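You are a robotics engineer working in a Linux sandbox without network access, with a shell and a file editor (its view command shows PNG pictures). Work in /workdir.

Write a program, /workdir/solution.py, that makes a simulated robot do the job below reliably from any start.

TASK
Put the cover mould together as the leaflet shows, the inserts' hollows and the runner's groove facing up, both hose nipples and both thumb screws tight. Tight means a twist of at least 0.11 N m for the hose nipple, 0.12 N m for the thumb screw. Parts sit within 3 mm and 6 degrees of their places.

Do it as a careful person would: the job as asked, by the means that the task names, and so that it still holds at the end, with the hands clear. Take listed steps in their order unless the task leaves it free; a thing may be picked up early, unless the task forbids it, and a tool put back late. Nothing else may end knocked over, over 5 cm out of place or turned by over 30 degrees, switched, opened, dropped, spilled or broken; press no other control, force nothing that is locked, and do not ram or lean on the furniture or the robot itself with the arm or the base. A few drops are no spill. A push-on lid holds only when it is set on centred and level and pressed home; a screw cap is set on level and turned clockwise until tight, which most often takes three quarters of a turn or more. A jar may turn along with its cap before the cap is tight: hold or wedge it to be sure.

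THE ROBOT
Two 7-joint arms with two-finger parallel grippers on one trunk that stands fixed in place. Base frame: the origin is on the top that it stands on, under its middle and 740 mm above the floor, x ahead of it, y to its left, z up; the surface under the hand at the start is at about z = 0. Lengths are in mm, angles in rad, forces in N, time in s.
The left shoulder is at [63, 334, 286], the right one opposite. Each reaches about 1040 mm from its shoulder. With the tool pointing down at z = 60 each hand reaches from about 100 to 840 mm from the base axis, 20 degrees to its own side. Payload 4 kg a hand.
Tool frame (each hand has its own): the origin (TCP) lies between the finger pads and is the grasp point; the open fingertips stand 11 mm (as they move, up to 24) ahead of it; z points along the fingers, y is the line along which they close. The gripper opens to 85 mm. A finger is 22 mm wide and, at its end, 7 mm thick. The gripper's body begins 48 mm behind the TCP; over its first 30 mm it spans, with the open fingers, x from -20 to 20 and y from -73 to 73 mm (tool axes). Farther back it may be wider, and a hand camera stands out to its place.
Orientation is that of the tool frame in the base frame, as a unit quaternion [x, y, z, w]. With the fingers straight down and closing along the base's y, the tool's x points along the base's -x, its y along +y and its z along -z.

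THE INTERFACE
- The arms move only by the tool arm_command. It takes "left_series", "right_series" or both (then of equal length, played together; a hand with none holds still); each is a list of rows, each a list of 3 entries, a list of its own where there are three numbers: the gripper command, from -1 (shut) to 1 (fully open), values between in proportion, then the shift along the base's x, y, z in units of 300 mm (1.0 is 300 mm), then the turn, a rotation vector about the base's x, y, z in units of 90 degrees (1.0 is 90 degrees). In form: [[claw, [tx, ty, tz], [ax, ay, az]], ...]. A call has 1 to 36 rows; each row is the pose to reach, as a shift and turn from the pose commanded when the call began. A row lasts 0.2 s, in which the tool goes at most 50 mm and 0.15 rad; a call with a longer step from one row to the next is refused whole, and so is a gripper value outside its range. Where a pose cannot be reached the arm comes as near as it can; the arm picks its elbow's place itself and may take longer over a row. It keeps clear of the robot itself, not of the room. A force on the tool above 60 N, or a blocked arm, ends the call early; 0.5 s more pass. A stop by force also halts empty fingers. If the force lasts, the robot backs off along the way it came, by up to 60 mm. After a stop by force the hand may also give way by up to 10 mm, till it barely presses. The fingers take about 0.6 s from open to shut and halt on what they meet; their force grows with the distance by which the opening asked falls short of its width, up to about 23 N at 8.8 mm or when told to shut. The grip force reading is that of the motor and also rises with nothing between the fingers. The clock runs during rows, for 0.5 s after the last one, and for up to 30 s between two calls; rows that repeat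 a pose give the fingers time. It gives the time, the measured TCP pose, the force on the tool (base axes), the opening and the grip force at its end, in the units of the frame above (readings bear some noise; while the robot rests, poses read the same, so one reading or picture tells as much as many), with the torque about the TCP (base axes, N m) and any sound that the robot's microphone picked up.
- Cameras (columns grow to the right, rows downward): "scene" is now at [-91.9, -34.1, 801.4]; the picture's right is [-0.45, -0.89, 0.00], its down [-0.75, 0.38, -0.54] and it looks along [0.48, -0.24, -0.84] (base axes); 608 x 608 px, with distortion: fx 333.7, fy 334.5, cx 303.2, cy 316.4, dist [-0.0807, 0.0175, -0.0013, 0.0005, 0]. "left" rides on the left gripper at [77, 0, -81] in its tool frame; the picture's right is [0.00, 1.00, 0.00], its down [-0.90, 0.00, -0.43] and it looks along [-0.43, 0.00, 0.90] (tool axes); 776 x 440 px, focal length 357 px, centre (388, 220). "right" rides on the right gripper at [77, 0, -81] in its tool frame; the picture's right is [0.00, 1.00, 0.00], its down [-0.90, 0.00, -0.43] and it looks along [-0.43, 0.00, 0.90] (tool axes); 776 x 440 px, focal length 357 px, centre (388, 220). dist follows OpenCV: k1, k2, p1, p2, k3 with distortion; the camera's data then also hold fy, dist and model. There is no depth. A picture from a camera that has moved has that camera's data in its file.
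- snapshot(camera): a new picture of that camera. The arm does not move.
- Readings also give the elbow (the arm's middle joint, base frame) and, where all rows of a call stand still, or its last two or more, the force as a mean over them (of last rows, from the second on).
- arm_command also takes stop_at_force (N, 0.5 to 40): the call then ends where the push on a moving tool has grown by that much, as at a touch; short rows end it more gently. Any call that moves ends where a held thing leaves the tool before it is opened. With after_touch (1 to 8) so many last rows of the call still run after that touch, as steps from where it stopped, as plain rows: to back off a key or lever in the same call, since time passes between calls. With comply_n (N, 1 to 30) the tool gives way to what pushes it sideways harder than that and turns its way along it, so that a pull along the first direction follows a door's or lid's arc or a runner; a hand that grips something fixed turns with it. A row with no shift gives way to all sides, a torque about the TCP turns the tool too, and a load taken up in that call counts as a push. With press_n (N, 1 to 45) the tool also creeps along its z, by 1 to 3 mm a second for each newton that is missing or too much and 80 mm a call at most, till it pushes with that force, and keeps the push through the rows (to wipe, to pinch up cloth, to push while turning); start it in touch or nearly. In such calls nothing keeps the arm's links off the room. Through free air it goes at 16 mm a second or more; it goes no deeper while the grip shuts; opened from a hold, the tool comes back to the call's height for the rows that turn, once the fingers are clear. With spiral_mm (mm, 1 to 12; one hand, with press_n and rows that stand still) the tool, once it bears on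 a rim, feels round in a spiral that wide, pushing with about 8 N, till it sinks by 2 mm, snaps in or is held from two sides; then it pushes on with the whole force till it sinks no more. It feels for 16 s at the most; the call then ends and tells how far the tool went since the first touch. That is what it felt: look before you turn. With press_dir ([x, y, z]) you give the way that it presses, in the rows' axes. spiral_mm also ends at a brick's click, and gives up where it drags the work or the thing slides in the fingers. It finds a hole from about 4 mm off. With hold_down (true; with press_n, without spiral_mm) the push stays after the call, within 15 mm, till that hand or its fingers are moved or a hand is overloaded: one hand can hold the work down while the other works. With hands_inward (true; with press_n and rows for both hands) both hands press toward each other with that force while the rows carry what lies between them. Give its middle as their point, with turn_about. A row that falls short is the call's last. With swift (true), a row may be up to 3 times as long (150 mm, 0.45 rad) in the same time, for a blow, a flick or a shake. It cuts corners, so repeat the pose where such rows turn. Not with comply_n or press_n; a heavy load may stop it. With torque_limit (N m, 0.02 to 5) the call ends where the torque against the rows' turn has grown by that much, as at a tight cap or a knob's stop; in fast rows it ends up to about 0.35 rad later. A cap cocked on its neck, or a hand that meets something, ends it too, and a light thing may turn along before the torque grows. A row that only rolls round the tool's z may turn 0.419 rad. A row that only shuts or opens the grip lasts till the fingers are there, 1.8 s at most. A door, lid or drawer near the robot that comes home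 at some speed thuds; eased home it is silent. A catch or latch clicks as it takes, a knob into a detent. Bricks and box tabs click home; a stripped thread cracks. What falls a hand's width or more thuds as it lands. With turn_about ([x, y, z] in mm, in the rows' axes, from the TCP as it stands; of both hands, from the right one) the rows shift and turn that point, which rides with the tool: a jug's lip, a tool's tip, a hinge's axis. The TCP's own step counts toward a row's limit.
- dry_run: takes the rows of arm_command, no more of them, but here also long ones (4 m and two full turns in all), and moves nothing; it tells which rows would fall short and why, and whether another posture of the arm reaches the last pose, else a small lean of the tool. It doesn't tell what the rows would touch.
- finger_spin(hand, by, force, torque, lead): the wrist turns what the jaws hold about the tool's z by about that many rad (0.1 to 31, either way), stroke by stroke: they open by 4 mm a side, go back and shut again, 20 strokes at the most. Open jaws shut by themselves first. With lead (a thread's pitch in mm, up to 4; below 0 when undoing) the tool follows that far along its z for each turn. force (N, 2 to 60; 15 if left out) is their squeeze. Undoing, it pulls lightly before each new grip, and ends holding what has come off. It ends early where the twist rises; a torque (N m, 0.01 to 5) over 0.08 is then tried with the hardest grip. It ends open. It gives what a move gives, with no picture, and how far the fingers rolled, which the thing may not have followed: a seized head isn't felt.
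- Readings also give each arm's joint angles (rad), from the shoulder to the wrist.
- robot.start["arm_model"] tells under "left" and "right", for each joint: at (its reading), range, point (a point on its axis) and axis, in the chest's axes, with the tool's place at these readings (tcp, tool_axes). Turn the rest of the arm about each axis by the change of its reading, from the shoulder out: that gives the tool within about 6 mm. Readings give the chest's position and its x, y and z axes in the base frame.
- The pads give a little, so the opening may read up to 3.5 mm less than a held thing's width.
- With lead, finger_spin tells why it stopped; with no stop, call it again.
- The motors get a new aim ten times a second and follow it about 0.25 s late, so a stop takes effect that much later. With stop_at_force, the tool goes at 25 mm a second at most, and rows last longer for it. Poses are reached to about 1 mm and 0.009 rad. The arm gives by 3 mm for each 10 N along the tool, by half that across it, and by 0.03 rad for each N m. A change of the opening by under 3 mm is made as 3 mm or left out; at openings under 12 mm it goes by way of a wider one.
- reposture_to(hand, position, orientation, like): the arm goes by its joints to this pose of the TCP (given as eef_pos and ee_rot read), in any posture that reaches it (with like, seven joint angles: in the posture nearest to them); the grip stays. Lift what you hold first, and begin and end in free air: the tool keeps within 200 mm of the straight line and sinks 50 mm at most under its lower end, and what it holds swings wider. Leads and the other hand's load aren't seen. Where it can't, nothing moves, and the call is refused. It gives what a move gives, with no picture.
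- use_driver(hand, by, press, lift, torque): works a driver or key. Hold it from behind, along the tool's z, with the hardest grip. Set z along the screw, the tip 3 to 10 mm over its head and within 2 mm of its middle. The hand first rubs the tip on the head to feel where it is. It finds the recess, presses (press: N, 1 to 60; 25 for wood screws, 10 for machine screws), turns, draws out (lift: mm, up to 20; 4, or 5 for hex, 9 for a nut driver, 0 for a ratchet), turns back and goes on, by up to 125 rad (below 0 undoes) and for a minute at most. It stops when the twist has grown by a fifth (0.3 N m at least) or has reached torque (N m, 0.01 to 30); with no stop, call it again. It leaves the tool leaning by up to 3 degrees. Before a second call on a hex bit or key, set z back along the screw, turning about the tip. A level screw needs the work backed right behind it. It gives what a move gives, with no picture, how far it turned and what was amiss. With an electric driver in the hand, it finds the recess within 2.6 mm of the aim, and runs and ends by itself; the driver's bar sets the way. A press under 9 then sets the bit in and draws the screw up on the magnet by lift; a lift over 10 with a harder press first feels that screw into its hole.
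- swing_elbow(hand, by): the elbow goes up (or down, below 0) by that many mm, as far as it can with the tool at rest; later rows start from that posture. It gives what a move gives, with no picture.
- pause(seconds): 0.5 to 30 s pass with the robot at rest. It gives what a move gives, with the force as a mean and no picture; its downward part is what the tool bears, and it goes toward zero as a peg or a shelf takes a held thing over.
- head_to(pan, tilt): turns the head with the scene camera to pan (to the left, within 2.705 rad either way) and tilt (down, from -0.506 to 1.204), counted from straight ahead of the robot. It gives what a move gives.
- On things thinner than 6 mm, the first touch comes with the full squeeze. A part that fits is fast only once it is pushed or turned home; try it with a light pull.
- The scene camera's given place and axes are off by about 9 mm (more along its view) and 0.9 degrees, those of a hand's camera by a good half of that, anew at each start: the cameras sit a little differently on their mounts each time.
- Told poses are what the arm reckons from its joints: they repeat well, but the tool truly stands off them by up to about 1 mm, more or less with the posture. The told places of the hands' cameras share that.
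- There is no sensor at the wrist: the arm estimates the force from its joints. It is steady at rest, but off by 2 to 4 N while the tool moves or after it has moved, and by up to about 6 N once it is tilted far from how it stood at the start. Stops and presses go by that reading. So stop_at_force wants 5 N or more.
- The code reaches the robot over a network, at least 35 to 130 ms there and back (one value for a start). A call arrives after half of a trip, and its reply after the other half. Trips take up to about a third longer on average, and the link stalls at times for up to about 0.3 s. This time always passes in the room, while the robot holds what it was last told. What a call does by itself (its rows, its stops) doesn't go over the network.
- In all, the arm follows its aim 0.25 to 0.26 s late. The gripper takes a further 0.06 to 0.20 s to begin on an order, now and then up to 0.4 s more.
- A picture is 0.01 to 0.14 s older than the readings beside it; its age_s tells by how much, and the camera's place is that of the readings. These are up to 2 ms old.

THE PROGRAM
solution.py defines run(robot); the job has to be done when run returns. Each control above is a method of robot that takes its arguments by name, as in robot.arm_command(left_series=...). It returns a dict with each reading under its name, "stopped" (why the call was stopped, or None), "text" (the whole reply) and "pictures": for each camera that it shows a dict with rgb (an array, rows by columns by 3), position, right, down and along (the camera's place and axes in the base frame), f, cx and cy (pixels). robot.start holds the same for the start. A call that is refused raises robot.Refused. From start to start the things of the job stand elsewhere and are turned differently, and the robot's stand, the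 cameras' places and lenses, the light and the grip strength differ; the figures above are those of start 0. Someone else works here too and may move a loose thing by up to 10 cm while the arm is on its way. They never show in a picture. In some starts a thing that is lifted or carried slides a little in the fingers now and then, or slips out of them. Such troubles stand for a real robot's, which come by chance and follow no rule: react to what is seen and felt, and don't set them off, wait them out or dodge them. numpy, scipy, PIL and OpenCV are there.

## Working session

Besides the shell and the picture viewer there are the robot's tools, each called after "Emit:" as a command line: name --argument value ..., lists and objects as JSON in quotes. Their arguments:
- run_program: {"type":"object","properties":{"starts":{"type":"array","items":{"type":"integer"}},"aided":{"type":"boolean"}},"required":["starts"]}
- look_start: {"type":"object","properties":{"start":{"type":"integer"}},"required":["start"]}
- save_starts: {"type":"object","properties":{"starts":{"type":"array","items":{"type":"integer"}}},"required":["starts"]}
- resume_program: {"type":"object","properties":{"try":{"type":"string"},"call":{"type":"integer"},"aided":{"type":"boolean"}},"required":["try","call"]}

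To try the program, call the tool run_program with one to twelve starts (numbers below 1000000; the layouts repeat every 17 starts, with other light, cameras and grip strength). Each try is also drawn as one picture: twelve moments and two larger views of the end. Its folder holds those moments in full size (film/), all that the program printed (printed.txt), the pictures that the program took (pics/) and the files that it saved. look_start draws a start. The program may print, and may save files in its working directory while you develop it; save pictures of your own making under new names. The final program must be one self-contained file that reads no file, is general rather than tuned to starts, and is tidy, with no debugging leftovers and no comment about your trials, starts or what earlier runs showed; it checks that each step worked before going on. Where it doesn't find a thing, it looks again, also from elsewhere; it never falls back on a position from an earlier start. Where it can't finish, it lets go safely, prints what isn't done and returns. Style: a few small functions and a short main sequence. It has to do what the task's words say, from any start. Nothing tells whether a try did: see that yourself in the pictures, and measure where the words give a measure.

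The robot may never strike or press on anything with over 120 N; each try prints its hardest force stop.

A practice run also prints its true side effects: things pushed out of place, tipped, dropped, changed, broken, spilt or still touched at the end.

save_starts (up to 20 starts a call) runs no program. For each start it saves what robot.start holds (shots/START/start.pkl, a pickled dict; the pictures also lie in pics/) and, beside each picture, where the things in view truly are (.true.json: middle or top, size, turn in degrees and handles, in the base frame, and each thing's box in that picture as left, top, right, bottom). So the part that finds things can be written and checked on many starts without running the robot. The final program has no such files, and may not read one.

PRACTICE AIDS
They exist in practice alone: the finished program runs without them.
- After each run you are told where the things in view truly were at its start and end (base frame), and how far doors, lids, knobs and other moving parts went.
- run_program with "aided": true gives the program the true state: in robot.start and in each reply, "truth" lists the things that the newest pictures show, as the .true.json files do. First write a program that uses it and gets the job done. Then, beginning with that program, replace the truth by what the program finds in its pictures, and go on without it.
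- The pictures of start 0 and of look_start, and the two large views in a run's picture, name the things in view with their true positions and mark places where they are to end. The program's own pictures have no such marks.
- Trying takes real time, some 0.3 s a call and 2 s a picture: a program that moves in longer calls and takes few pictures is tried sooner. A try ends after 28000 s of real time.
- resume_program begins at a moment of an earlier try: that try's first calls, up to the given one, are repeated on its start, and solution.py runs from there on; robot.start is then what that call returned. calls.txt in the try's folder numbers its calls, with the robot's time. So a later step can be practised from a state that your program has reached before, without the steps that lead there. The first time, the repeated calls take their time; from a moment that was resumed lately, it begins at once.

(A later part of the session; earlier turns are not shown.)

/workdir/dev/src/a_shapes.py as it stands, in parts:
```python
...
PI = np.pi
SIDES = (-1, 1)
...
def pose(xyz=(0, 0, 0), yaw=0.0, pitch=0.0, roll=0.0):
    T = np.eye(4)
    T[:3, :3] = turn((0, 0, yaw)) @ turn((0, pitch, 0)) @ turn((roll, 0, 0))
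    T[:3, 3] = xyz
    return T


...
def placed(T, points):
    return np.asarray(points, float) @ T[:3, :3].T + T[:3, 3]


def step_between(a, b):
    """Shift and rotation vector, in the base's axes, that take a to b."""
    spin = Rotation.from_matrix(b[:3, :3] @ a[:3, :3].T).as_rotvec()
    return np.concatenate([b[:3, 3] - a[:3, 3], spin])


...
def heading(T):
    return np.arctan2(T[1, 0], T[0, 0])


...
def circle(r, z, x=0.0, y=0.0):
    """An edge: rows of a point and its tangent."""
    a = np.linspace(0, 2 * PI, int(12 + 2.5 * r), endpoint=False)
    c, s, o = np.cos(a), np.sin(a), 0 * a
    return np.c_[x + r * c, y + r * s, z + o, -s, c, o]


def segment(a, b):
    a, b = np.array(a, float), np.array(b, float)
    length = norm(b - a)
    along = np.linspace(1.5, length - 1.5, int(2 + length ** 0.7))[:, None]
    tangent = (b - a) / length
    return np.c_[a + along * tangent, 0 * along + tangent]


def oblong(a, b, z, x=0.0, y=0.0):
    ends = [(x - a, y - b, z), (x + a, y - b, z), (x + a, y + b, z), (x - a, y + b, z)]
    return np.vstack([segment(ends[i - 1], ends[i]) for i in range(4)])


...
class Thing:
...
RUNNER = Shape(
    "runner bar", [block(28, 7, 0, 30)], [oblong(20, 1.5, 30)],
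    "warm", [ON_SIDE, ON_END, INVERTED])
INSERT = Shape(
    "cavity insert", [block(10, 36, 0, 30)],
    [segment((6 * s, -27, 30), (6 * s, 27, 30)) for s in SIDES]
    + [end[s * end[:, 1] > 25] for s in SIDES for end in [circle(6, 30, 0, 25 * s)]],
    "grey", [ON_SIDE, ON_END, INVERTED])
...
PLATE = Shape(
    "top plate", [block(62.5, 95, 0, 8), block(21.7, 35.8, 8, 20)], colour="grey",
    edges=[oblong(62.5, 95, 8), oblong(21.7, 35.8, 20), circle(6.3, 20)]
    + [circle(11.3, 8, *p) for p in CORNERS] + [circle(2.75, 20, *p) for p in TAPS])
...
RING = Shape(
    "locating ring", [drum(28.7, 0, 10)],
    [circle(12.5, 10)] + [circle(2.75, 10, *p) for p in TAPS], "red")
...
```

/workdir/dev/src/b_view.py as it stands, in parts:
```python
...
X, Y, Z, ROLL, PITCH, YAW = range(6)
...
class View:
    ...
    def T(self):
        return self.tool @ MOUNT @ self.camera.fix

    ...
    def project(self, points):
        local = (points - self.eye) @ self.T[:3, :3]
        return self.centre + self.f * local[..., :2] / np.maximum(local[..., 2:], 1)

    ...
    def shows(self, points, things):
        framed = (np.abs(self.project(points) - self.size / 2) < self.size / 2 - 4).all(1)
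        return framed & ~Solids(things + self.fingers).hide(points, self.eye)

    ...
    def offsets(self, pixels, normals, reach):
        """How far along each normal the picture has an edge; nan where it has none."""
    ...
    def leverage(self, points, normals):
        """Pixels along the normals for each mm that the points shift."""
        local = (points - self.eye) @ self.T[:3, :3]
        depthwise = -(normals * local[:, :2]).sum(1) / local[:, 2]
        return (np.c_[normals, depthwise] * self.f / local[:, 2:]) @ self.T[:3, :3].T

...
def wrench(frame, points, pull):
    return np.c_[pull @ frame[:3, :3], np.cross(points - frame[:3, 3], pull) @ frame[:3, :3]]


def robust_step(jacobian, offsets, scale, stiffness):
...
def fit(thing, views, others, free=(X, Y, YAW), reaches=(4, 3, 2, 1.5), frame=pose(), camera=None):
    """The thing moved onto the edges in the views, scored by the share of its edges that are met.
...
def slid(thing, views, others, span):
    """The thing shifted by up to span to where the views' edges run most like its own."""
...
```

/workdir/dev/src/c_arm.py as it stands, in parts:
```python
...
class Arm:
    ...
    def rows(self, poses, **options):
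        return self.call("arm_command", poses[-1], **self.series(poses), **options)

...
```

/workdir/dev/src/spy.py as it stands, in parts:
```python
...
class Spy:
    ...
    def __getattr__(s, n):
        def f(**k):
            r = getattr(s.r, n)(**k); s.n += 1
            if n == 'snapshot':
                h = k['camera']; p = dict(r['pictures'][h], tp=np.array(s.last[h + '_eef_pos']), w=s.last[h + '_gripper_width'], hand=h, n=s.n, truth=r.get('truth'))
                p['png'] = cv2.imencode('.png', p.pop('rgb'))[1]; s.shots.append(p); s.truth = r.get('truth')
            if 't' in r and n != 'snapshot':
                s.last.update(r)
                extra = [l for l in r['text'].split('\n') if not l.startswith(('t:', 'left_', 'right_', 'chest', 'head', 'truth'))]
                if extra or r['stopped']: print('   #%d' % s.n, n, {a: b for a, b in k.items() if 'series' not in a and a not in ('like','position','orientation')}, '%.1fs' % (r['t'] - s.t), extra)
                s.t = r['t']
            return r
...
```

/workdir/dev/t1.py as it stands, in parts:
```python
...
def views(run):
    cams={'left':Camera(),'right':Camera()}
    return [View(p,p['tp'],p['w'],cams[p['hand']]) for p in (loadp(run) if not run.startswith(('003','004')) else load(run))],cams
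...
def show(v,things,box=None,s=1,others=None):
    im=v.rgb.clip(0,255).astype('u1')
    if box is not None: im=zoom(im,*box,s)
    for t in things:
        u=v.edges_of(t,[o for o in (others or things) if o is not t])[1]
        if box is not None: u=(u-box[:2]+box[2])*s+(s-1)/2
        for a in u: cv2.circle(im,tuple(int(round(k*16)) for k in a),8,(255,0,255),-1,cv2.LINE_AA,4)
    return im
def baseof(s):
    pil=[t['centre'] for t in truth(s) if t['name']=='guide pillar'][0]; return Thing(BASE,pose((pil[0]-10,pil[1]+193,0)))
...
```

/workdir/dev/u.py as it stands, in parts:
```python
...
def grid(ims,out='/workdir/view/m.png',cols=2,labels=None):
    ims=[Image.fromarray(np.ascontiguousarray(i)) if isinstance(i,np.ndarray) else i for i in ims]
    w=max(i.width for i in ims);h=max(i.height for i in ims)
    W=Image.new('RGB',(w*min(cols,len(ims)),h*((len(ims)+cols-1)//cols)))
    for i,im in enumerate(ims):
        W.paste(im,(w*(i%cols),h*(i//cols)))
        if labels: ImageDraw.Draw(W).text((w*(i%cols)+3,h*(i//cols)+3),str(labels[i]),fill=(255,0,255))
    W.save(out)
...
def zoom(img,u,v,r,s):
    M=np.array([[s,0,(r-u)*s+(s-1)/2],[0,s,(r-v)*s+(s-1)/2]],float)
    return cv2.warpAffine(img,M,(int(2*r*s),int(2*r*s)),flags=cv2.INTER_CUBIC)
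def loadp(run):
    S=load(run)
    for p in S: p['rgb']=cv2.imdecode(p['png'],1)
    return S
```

```bash
cd /workdir; sed -i "s/'chest', 'head', 'truth'))/'chest', 'head', 'truth', 'right joints', 'left joints'))/" dev/src/spy.py; grep -v 'arm_command {} [0-9.]*s \["right joints allow[^,]*,[^,]*\]$' runs/006_start0/printed.txt | sed 's/"right joints allow[^"]*", //' | head -150
```

```text
   #1 arm_command {} 8.5s ["left joints allow a turn about the tool's z of: [4.189, -3.142]"]
   #2 arm_command {} 3.0s ["left joints allow a turn about the tool's z of: [4.887, -2.443]"]
the right arm has no clear way 0
the right arm has no clear way 0
base [ 0.2   1.19  1.07  0.   -0.   -5.1 ] 0.9786396852164138 [ 3.73 -0.68  0.99 -0.21 -2.61  4.48]
== runner bar (0, 0, 12) call 10
pre [-1.44 -2.33  0.   -0.    0.   -0.94] 0.4
at [ 0.5  -0.34  0.36  0.1  -0.45  0.16]
gripped pos [456.5  61.4  44.6] F [ 0.4 -0.4  2.7] M [ 0.04 -0.22  0.09] w 14.0
lifted pos [456.4  62.   73.9] F [ 0.   0.4 -2.2] M [-0.06 -0.1  -0.06] w 14.0
hand [ 0.08  0.46 -0.81 -0.    0.13  0.  ] 0.41
hand [-0.82  0.25 -0.   -0.   -0.6   0.  ] 0.38
hand [-0.63 -0.88 -0.    0.   -0.    3.76] 0.47
host [-0.2  -2.04  0.    0.   -0.   -0.02] 0.9
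above [ 0.21 -0.27 -0.34  0.12  0.11  0.01]
above pos [ 299.4 -220.2   78. ] F [-0.4  0.9  0. ] M [-0.06 -0.32 -0.11] w 14.0
   #19 arm_command {'press_n': 15, 'spiral_mm': 3} 5.6s ['the right tool went since the first touch: [1.4, 0.5, -17.3]', 'stopped in row 8 (right hand): it sank and bears again, or is held from two sides; the commanded pose is now the measured one']
in [-1.67  0.58  2.06  0.34 -0.   -1.25]
in pos [ 301.3 -219.4   55.6] F [-1.3 -0.9 -0.4] M [ 0.18 -0.17 -0.01] w 14.0
released [-1.97  0.58  2.36  0.34 -0.   -1.25]
seat [ 0.   -0.    0.01 -0.   -0.   -0.  ] 0.26 [([300.0, -220.0, 27.0], 90.0)]
no plan cavity insert
== cavity insert (-19, 47, 12) call 22
pre [ 4.46  1.81  0.    0.    0.   -0.4 ] 0.28
lost [array([273., -21.,  15.]), array([461., -51.,  15.]), array([ 150., -250.,   15.]), array([311.,  95.,  15.])] [273. -21.  15.]
pre [ 0.14  2.24  0.    0.    0.   -1.12] 0.35
at [ 0.52 -0.18  0.08 -0.31 -0.09  0.01]
gripped pos [272.5 -19.2  43.7] F [-1.  -0.1  1.4] M [ 0.05 -0.37  0.11] w 20.0
lifted pos [271.6 -19.   73.2] F [-0.5 -0.7 -3.2] M [ 0.07 -0.25  0.01] w 20.0
hand [-0.1   0.39 -0.63 -0.   -0.14  0.  ] 0.35
hand [-0.65  0.44 -0.   -0.   -0.46  0.  ] 0.32
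hand [-0.21  0.36 -0.   -0.    0.    1.07] 0.43
host [-0.33  1.29 -0.   -0.   -0.   -0.12] 0.15
above [-0.59  0.31  0.07  0.16 -0.01 -0.14]
above pos [ 285.5 -170.3   76.7] F [-1.  -0.6 -0.9] M [ 0.1  -0.38  0.03] w 20.0
   #34 arm_command {'press_n': 15, 'spiral_mm': 3} 17.4s ['the right tool went since the first touch: [3.1, 0.2, -0.9]']
in [ -1.11  -2.76 -15.43   0.08  -0.08   0.43]
in pos [ 288.6 -170.    72.2] F [-0.8  1.6  3.3] M [ 0.06 -0.15  0.03] w 20.0
released [ -1.2   -2.65 -15.43  -0.16   0.01   0.43]
seat [ 0.    0.    2.16  0.   -0.   -0.  ] 0.1 [([288.0, -172.0, 45.0], -94.0)]
== cavity insert (19, -47, 12) call 37
pre [ 3.86 -0.38  0.    0.    0.   -0.31] 0.27
lost [array([ 288., -172.,   45.]), array([461., -51.,  15.]), array([ 150., -250.,   15.]), array([311.,  95.,  15.])] [311.  95.  15.]
pre [ 3.55 -0.44  0.    0.    0.    0.39] 0.28
at [-0.   -0.29  0.98  0.2   0.17 -0.1 ]
gripped pos [308.6  93.   44. ] F [0.4 1.2 3.7] M [-0.01 -0.21  0.12] w 20.0
lifted pos [308.1  91.9  72.9] F [ 0.7 -0.3 -3.6] M [ 0.02 -0.19  0.  ] w 20.0
hand [-1.07  0.69  0.18 -0.   -0.82  0.  ] 0.43
hand [-0.91  0.76 -0.   -0.   -0.61  0.  ] 0.41
hand [-0.47  0.48 -0.   -0.   -0.    0.72] 0.45
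host [ 1.3   1.24 -0.   -0.   -0.    0.24] 0.27
above [-0.31 -0.18 -0.03  0.09  0.24  0.08]
above pos [ 314.3 -267.2   77.1] F [-1.  -0.9 -0.8] M [ 0.02 -0.36  0.07] w 20.0
   #48 arm_command {'press_n': 15, 'spiral_mm': 3} 17.3s ['the right tool went since the first touch: [0.1, -3.5, -0.7]']
in [ -3.54   0.87 -15.23  -0.39   0.42   0.89]
in pos [ 315.1 -270.5   72.3] F [ 0.5 -0.2  3.5] M [ 0.18 -0.21  0.18] w 20.0
released [ -3.64   0.78 -15.23  -0.31   0.34   0.89]
seat [ 0.    0.    2.32 -0.   -0.   -0.  ] 0.12 [([331.0, -268.0, 40.0], 99.0)]
== cavity insert (19, 47, 12) call 51
pre [ 1.79  3.27  0.    0.   -0.   -1.32] 0.35
lost [array([ 288., -172.,   45.]), array([461., -51.,  15.]), array([ 150., -250.,   15.]), array([ 331., -268.,   40.])] [461. -51.  15.]
pre [-2.64  2.42  0.    0.    0.   -1.21] 0.38
at [ 0.24  0.26 -0.42  0.31 -0.11 -0.06]
gripped pos [460.5 -47.8  44.1] F [ 0.7 -0.4  2.4] M [-0.15 -0.28  0.12] w 20.0
lifted pos [460.1 -47.5  74.1] F [ 0.5 -0.1 -2.9] M [ 0.09 -0.2   0.07] w 20.0
hand [-0.72  0.63 -1.02 -0.   -1.32  0.  ] 0.48
hand [-0.79  0.63 -0.   -0.   -0.8   0.  ] 0.4
hand [-0.17  0.38 -0.   -0.   -0.    0.68] 0.4
host [-0.56 -0.36  0.    0.    0.    1.56] 0.16
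above [-0.15  0.58 -0.44 -0.25 -0.07  0.36]
above pos [ 323.1 -173.8   77.6] F [ 0.  -1.1 -1.5] M [ 0.01 -0.15  0.01] w 20.0
   #62 arm_command {'press_n': 15, 'spiral_mm': 3} 17.4s ['the right tool went since the first touch: [0.6, -1.8, -1.2]']
in [  0.73  -0.89 -14.64   0.4   -0.1    1.1 ]
in pos [ 324.5 -174.8   71.8] F [1.8 1.8 3.8] M [ 0.22 -0.4   0.18] w 20.0
released [  0.84  -0.8  -14.64   0.4   -0.1    1.01]
seat [ 0.    0.    2.69 -0.   -0.   -0.  ] 0.25 [([324.0, -177.0, 45.0], -95.0)]
no plan hose nipple
no plan guide pillar
== guide pillar (-46, 78, 12) call 65
pre [ 2.87  0.89  0.   -0.   -0.   -0.  ] 0.75
at [-0.15 -0.08  0.06  0.22 -0.13  0.18]
gripped pos [ 312.5 -411.8   66.3] F [-1.6 -0.3  2.9] M [ 0.07 -0.02  0.03] w 14.0
lifted pos [ 313.2 -411.7   96.4] F [-0.4 -0.4  0. ] M [-0.12 -0.19  0.16] w 14.0
hand [-0.95 -1.59 -1.14 -0.   -2.27 -0.  ] 0.95
hand [-1.49 -1.61 -0.01 -0.   -1.81 -0.  ] 0.9
hand [-0.01 -1.09  0.    0.   -0.   -0.  ] 0.65
host [ 0.03 -0.6   0.    0.   -0.   -0.4 ] 0.11
above [-0.62 -2.87  0.37  0.77  0.02 -0.2 ]
above pos [ 262.2 -135.3   95. ] F [-2.2  2.   1.5] M [ 0.01 -0.35  0.11] w 14.0
   #74 arm_command {'press_n': 15, 'spiral_mm': 3} 13.9s ['the right tool went since the first touch: [-0.9, 9.8, -22.4]', 'stopped in row 8 (right hand): it sank and bears again, or is held from two sides; the commanded pose is now the measured one']
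in [-7.96 -9.53  5.87  2.   -0.05  0.47]
in pos [ 262.6 -125.4   69.5] F [-1.5  0.   2.6] M [-0.04 -0.33  0.07] w 13.6
released [-7.88 -9.47  5.87  2.   -0.05  0.47]
seat [ 0.    0.    0.98 -0.    0.   -0.  ] 0.27 [([260.0, -122.0, 39.0], -15.0)]
== guide pillar (46, -78, 12) call 77
pre [-0.63  1.17  0.   -0.   -0.    0.  ] 0.68
at [-0.31  0.36  0.16  0.11  0.04 -0.03]
gripped pos [ 309.8 -462.7   66. ] F [ 0.1 -1.1  0.3] M [ 0.09 -0.51  0.15] w 14.0
lifted pos [ 309.4 -462.2   96.1] F [-1.   0.  -0.6] M [-0.22 -0.3   0.  ] w 14.0
hand [-1.87 -0.26 -2.12 -0.   -4.51 -0.  ] 0.47
hand [-2.78 -0.2  -0.05 -0.   -3.41 -0.  ] 0.38
hand [ 0.92 -0.08  0.   -0.   -0.   -0.  ] 0.35
host [ 0.55  0.42 -0.   -0.   -0.   -0.51] 0.06
above [-0.07  0.65 -0.34  0.   -0.    0.17]
above pos [ 339.7 -302.    95.4] F [ 0.  -2.2  1.3] M [ 0.01 -0.21  0.12] w 14.0
   #86 arm_command {'press_n': 15, 'spiral_mm': 3} 15.8s ['the right tool went since the first touch: [0.1, -5.1, -17.1]', 'stopped in row 8 (right hand): it sank and bears again, or is held from two sides; the commanded pose is now the measured one']
in [-5.3   0.62 -0.14  1.1  -0.7  -0.48]
in pos [ 339.2 -307.2   75.2] F [-1.5 -0.4  2.6] M [-0.15 -0.34  0.08] w 13.6
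released [-5.29  0.72 -0.04  1.1  -0.7  -0.64]
seat [-0.   -0.   -0.29 -0.    0.   -0.  ] 0.22 [([339.0, -323.0, 36.0], -24.0)]
== guide pillar (46, 78, 12) call 89
pre [-0.16 -1.57  0.   -0.    0.   -0.  ] 0.72
at [ 0.08  0.58  0.26 -0.15 -0.06  0.18]
gripped pos [ 310.5 -514.4   66.2] F [1.  0.1 2.4] M [ 0.13 -0.32  0.02] w 14.0
lifted pos [ 309.7 -514.5   95.8] F [-2.2  0.  -1. ] M [-0.08 -0.5   0.  ] w 14.0
hand [ 2.31 -1.08 -2.29  0.    1.28 -0.  ] 0.6
hand [ 1.19 -1.05 -0.02  0.    2.19 -0.  ] 0.56
hand [-0.4  -0.94 -0.    0.    0.    0.  ] 0.51
host [ 0.24  2.17 -0.    0.   -0.   -0.43] 0.26
above [ 0.02 -0.36  0.26 -0.11 -0.02  0.15]
above pos [ 352.9 -144.6   95. ] F [-1.1 -0.3  0.3] M [-0.02 -0.47  0.03] w 14.0
   #98 arm_command {'press_n': 15, 'spiral_mm': 3} 17.4s ['the right tool went since the first touch: [3.1, 0.0, -1.3]']
in [ -3.21  -0.74 -15.54   0.15  -0.21   0.96]
in pos [ 356.1 -144.    90.8] F [-1.3  2.9  5.5] M [-0.15 -0.34  0.01] w 14.0
released [ -3.05  -0.58 -15.54   0.26  -0.19   0.96]
seat [-0.   0.  -0.4  0.   0.  -0. ] 0.17 [([355.0, -145.0, 60.0], -26.0)]
== top plate (0, 0, 42) call 101
pre [-1.29  0.84  0.   -0.    0.   -1.84] 0.27
lost [array([ 452., -202.,   10.])] [ 452. -202.   10.]
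pre [-1.53  0.61  0.   -0.    0.   -1.38] 0.26
at [-0.02 -0.24  0.86  0.08  0.08 -0.  ]
gripped pos [ 452.1 -201.6   31.7] F [2.3 0.  4.2] M [0.13 0.12 0.17] w 44.0
lifted pos [ 450.7 -202.1   60.3] F [-1.1 -0.7 -5.6] M [ 0.17 -0.32  0.03] w 44.0
hand [ 0.5   0.03 -0.96 -0.   -0.55  0.  ] 0.29
hand [-0.29  0.05 -0.   -0.   -0.89  0.  ] 0.28
hand [ 0.19  0.12 -0.   -0.   -0.    0.01] 0.25
host [-0.  0.  0.  0.  0. -0.] 0.0
above [ 0.12 -0.27 -0.45 -0.01 -0.16  0.02]
above pos [ 299.8 -218.9  107.2] F [-2.1 -0.5 -3.7] M [ 0.12 -0.53  0.07] w 44.0
   #112 arm_command {'press_n': 15, 'spiral_mm': 3} 4.9s ['the right tool went since the first touch: [0.3, -1.3, -7.5]', 'stopped in row 8 (right hand): it sank and bears again, or is held from two sides; the commanded pose is now the measured one']
in [-1.05  1.24 -9.25  2.3   0.55 -0.47]
in pos [ 301.2 -220.2   84. ] F [-0.9  0.8 -3.8] M [-0.24 -0.26  0.15] w 44.0
released [-0.94  1.33 -9.35  2.3   0.55 -0.47]
seat [-0.18  0.93 -0.    0.    0.    0.54] 0.14 [([301.0, -219.0, 63.0], -94.0)]
no plan guide bush
== guide bush (-46, 78, 42) call 115
pre [-7.39 -3.61  0.   -0.   -0.    0.  ] 0.02
lost [array([ 457., -491.,    9.]), array([ 428., -544.,    9.]), array([ 504., -449.,    9.])] [ 398. -454.    9.]
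pre [ 4.94  0.22  0.    0.   -0.   -0.  ] 0.9
at [-0.22  0.23  0.39 -0.09 -0.06  0.01]
```

View /workdir/runs/006_start0/film.png

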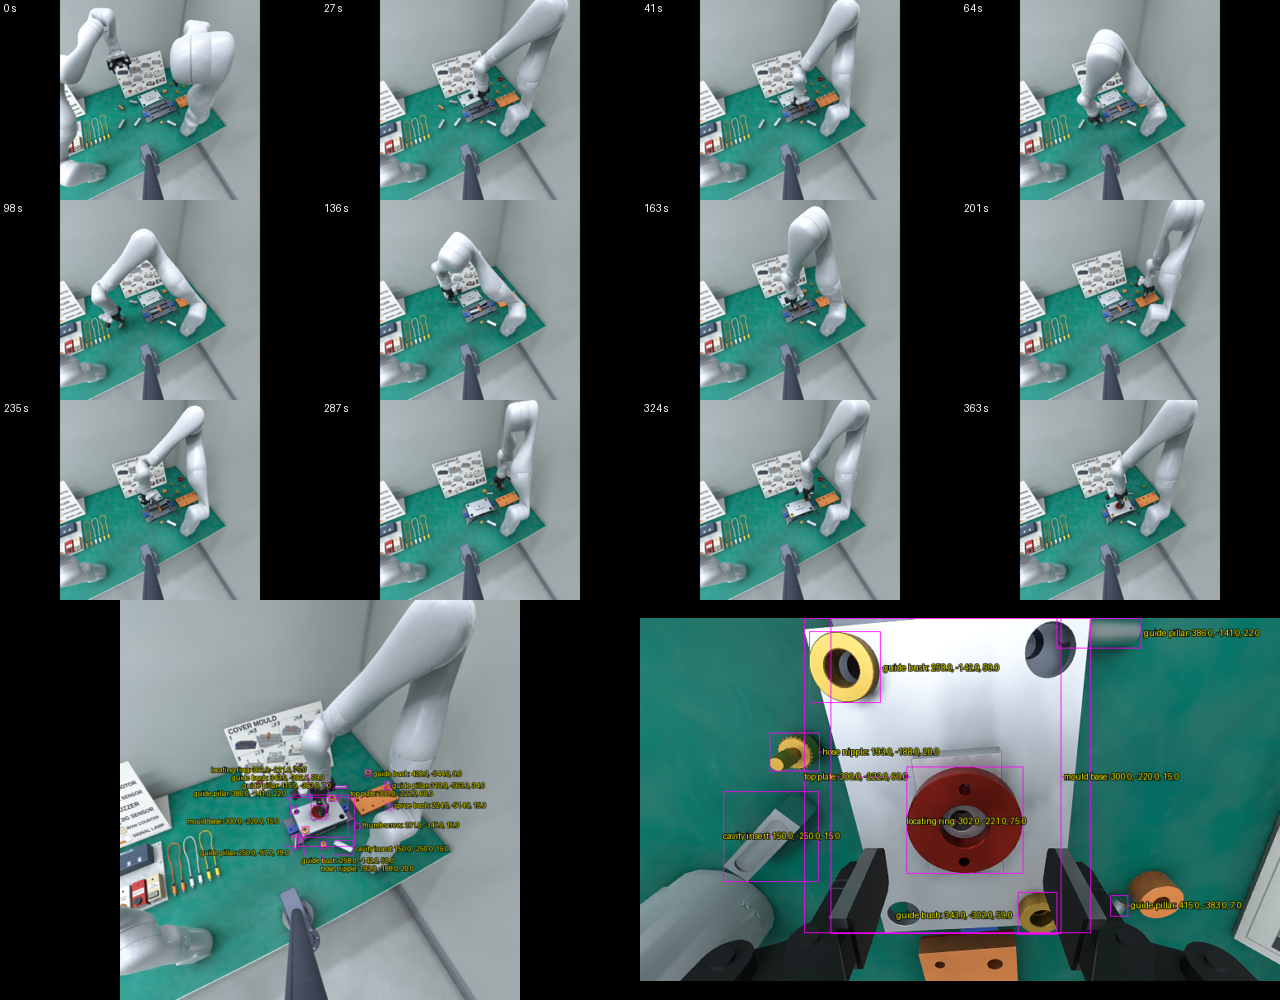

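```bash
cd /workdir/dev; cat > t2.py <<'E'
from t1 import *
S=loadp('006_start0'); V,c=views('006_start0'); b=baseof(0)
print([p['n'] for p in S])
b2=fit(b,V[:10],[],reaches=(10,8,6,4,3,2,2,1.5),camera=c['right']); print(b2.T[:3,3],heading(b2.T),b2.score,step_between(pose(),c['right'].fix)*[1,1,1,57,57,57])
ims=[]
for i,(u,v,r) in {3:(388,260,100),4:(388,300,100),5:(388,260,100),6:(388,260,100),8:(388,300,100),10:(388,260,100),14:(388,260,100),16:(388,300,100),18:(388,260,100),19:(388,300,100),22:(388,300,100),25:(388,300,100)}.items():
    ims.append(zoom(S[i]['rgb'],u,v,r+20,1.65))
grid(ims,cols=4)
E
python3 t2.py
```

```text
[6, 8, 10, 12, 17, 22, 25, 27, 32, 37, 39, 41, 46, 51, 53, 55, 60, 65, 67, 72, 77, 79, 84, 89, 91, 96, 101, 103, 105, 110, 115, 117, 119, 124, 129, 131, 136, 141, 143, 148, 153]
[ 299.96 -218.95    0.  ] 0.0038108063748269194 0.8577993362267041 [-1.44 -1.19  2.11 -0.19 -0.35 -0.33]
```

View /workdir/view/m.png

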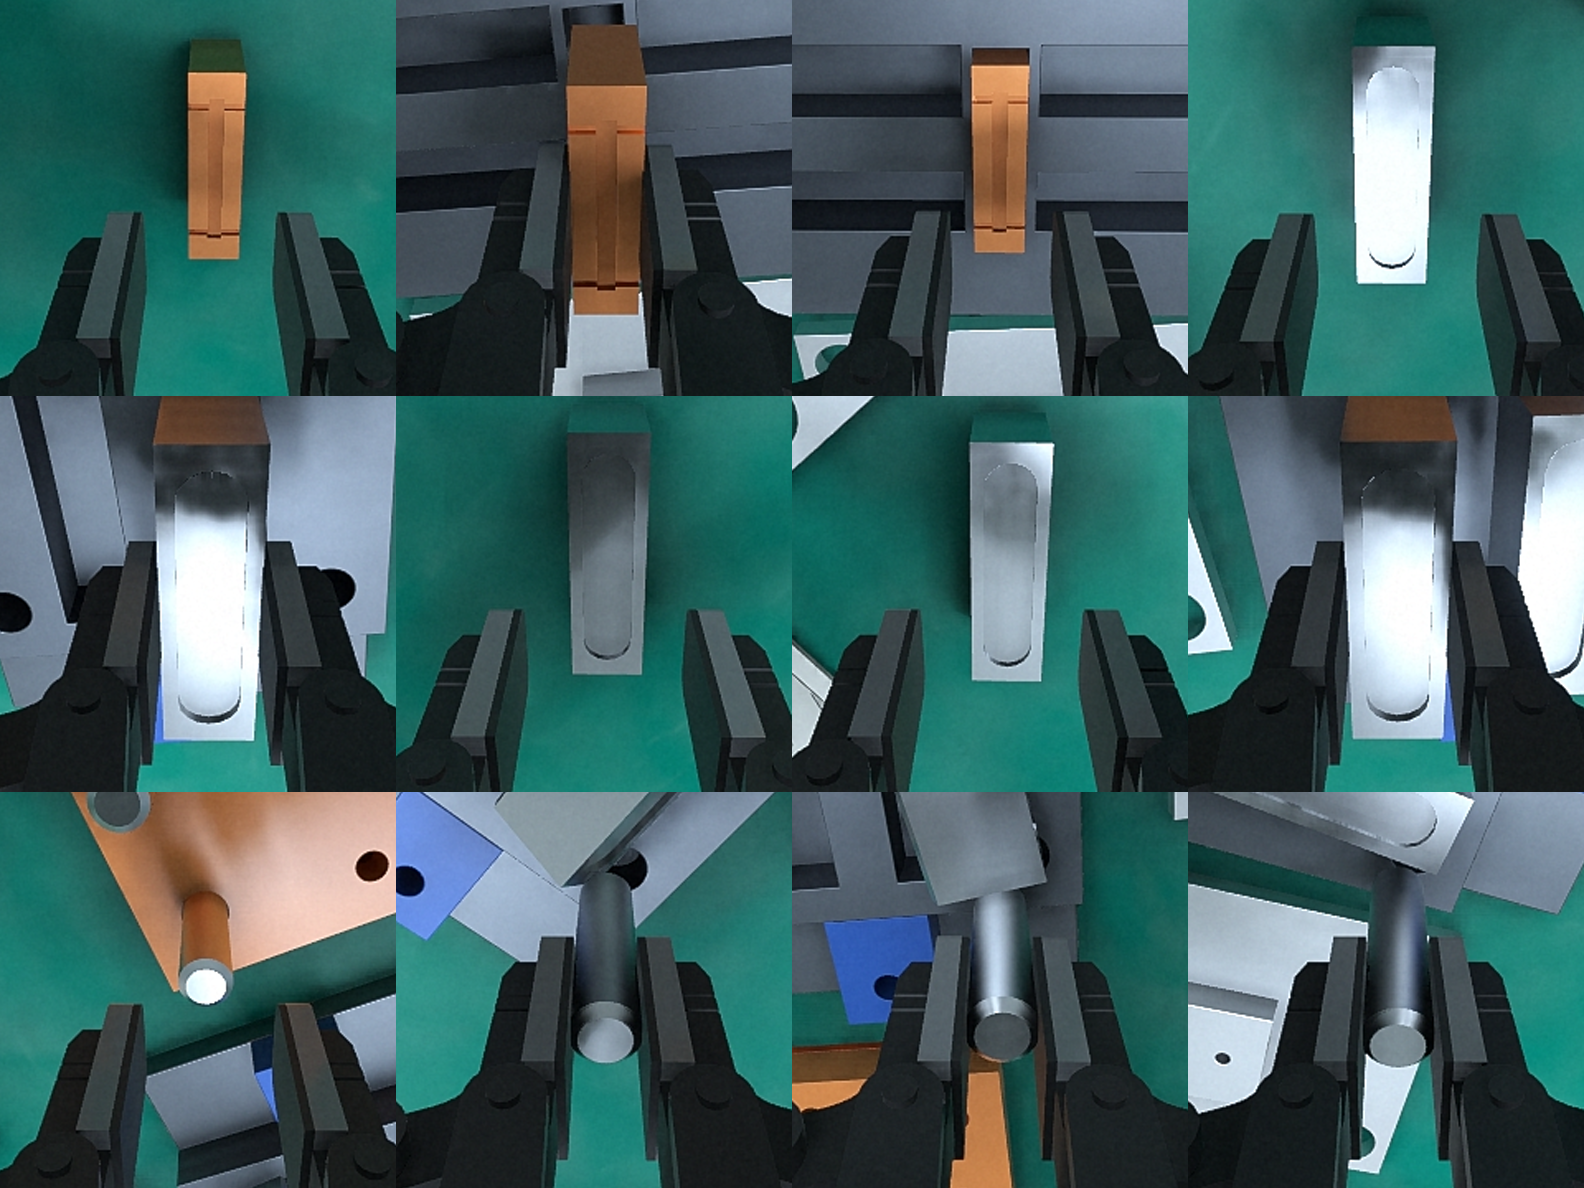

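```bash
cd /workdir/dev; cat > t2.py <<'E'
from t1 import *
from scipy.optimize import least_squares
def pfit(make,p0,obs,free=(X,Y,YAW),its=(3,2,2,1.5)):
    """obs: list of (view,T). joint fit of shape params and per-view planar poses"""
    p=np.array(p0,float); Ts=[T for v,T in obs]
    for reach in its:
        E=make(p); rows=[]
        for k,((v,_),T) in enumerate(zip(obs,Ts)):
            P=placed(T,E[:,:3]); tg=E[:,3:]@T[:3,:3].T; s=v.shows(P,[]); px=v.project(P[s]); al=v.project(P[s]+.1*tg[s])-px; n=al[:,::-1]*(1,-1)/norm(al,axis=1)[:,None]
            off=v.offsets(px,n,reach); pull=v.leverage(P[s],n); J=np.zeros((len(px),len(p)+3*len(obs)))
            for j in range(len(p)):
                q=p.copy(); q[j]+=1e-5; J[:,j]=(((make(q)-E)[s,:3]@T[:3,:3].T)*pull).sum(1)/1e-5
            J[:,len(p)+3*k:len(p)+3*k+3]=wrench(T,P[s],pull)[:,[0,1,5]]
            rows.append(np.c_[J,off][~np.isnan(off)])
        R=np.vstack(rows); st=robust_step(R[:,:-1],R[:,-1],reach/2,np.full(R.shape[1]-1,.3)); p+=st[:len(p)]
        Ts=[T@pose((*st[len(p)+3*k:][:2],0),st[len(p)+3*k+2]) for k,T in enumerate(Ts)]
    return p,Ts
def rect(v,T,a,b,z,s):
    g=np.stack(np.meshgrid(np.arange(-a,a,1/s),np.arange(-b,b,1/s)),-1); P=placed(T,np.dstack([g,g[...,0]*0+z]))
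    return cv2.remap(v.rgb,v.project(P).astype('f4'),None,cv2.INTER_CUBIC).clip(0,255).astype('u1')
if __name__=='__main__':
    S=loadp('006_start0'); V,c=views('006_start0'); b=baseof(0)
    b2=fit(b,V[:10],[],reaches=(10,8,6,4,3,2,2,1.5),camera=c['right'])
    def at(sh,i,xy,yaw,z=0):
        t=fit(slid(Thing(sh,pose((*xy,z),np.radians(yaw))),[V[i]],[],6),[V[i]],[]); print(sh.name,i,t.T[:2,3]-xy,np.degrees(heading(t.T))-yaw,t.score); return V[i],t.T
    I=[at(INSERT,6,(273,-21),34),at(INSERT,7,(273,-21),34),at(INSERT,10,(311,95),-137),at(INSERT,14,(461,-51),-37)]
    def stad(p):
        c=circle(6,30); r=[oblong(10,36,30)*[p[0]/10,p[1]/36,1,1,1,1]]
        for s in SIDES: r+=[segment((s,-23,30),(s,23,30))*[p[2],1,1,1,1,1], c[s*c[:,1]>0]*[p[2]/6,p[2]/6,1,1,1,1]+[0,s*p[3],0,0,0,0]]
        return np.vstack(r)
    p,Ts=pfit(stad,[10,36,7,23],I); print('insert',p,[T[:2,3] for T in Ts])
    Rn=[at(RUNNER,3,(456,59),25),at(RUNNER,5,(300,-219),0,12)]
    p,Tr=pfit(lambda p:np.vstack([oblong(28,7,30)*[p[0]/28,p[1]/7,1,1,1,1],oblong(21,2,30)*[p[2]/21,p[3]/2,1,1,1,1]]),[28,7,21.5,2],Rn); print('runner',p,[T[:2,3] for T in Tr])
    Pl=[at(PLATE,27,(452,-202),3)]
    ims=[rect(I[3][0],Ts[3]@pose(yaw=PI/2),40,14,30,10),rect(Rn[0][0],Tr[0],40,14,30,10),show(V[27],[Thing(PLATE,Pl[0][1])]),show(V[38],[Thing(RING,at(RING,38,(528,-567),80)[1])])]
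    V,c=views('005_start0'); b2=fit(b,[v for v in V if v.camera is c['right']],[],reaches=(10,8,6,4,3,2,2,1.5),camera=c['right'])
    p,Tk=pfit(lambda p:oblong(47,100,1)*[p[0]/47,p[1]/100,p[2],1,1,1],[47,100,20],[(V[i],pose((285,-488,0))) for i in (1,2)],its=(8,5,3,2)); print('rack',p,[T[:2,3] for T in Tk],b2.T[:2,3])
    ims+=[rect(V[2],pose((285,-488,0),PI/2),130,60,20,3),rect(V[1],pose((285,-488,0),PI/2),130,60,20,3)]
    grid(ims)
E
python3 t2.py
```

```text
cavity insert 6 [-0.74  1.69] 0.056599189215475576 0.7
cavity insert 7 [-0.71  1.65] 0.0006340849459078868 0.675
cavity insert 10 [-0.81  1.53] 0.3102162952039009 0.6125
cavity insert 14 [-0.71  2.73] -0.22893033125451723 0.7
insert [10.16 36.46  6.78 24.26] [array([272.11, -19.05]), array([272.14, -19.06]), array([310.34,  96.24]), array([460.46, -48.08])]
runner bar 3 [0.09 2.32] -0.590119131075582 0.626984126984127
runner bar 5 [-0.07 -0.49] 0.20256505127138077 0.5645161290322581
runner [28.18  7.16 21.18  2.01] [array([455.85,  61.38]), array([ 300.02, -219.5 ])]
top plate 27 [0.52 1.58] 0.04540502769039545 0.8076923076923077
locating ring 38 [1.48 1.08] -0.17578838165080413 0.7238095238095238
rack [46.2  98.35 20.29] [array([ 287.47, -486.88]), array([ 286.54, -487.48])] [ 300.26 -218.76]
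```

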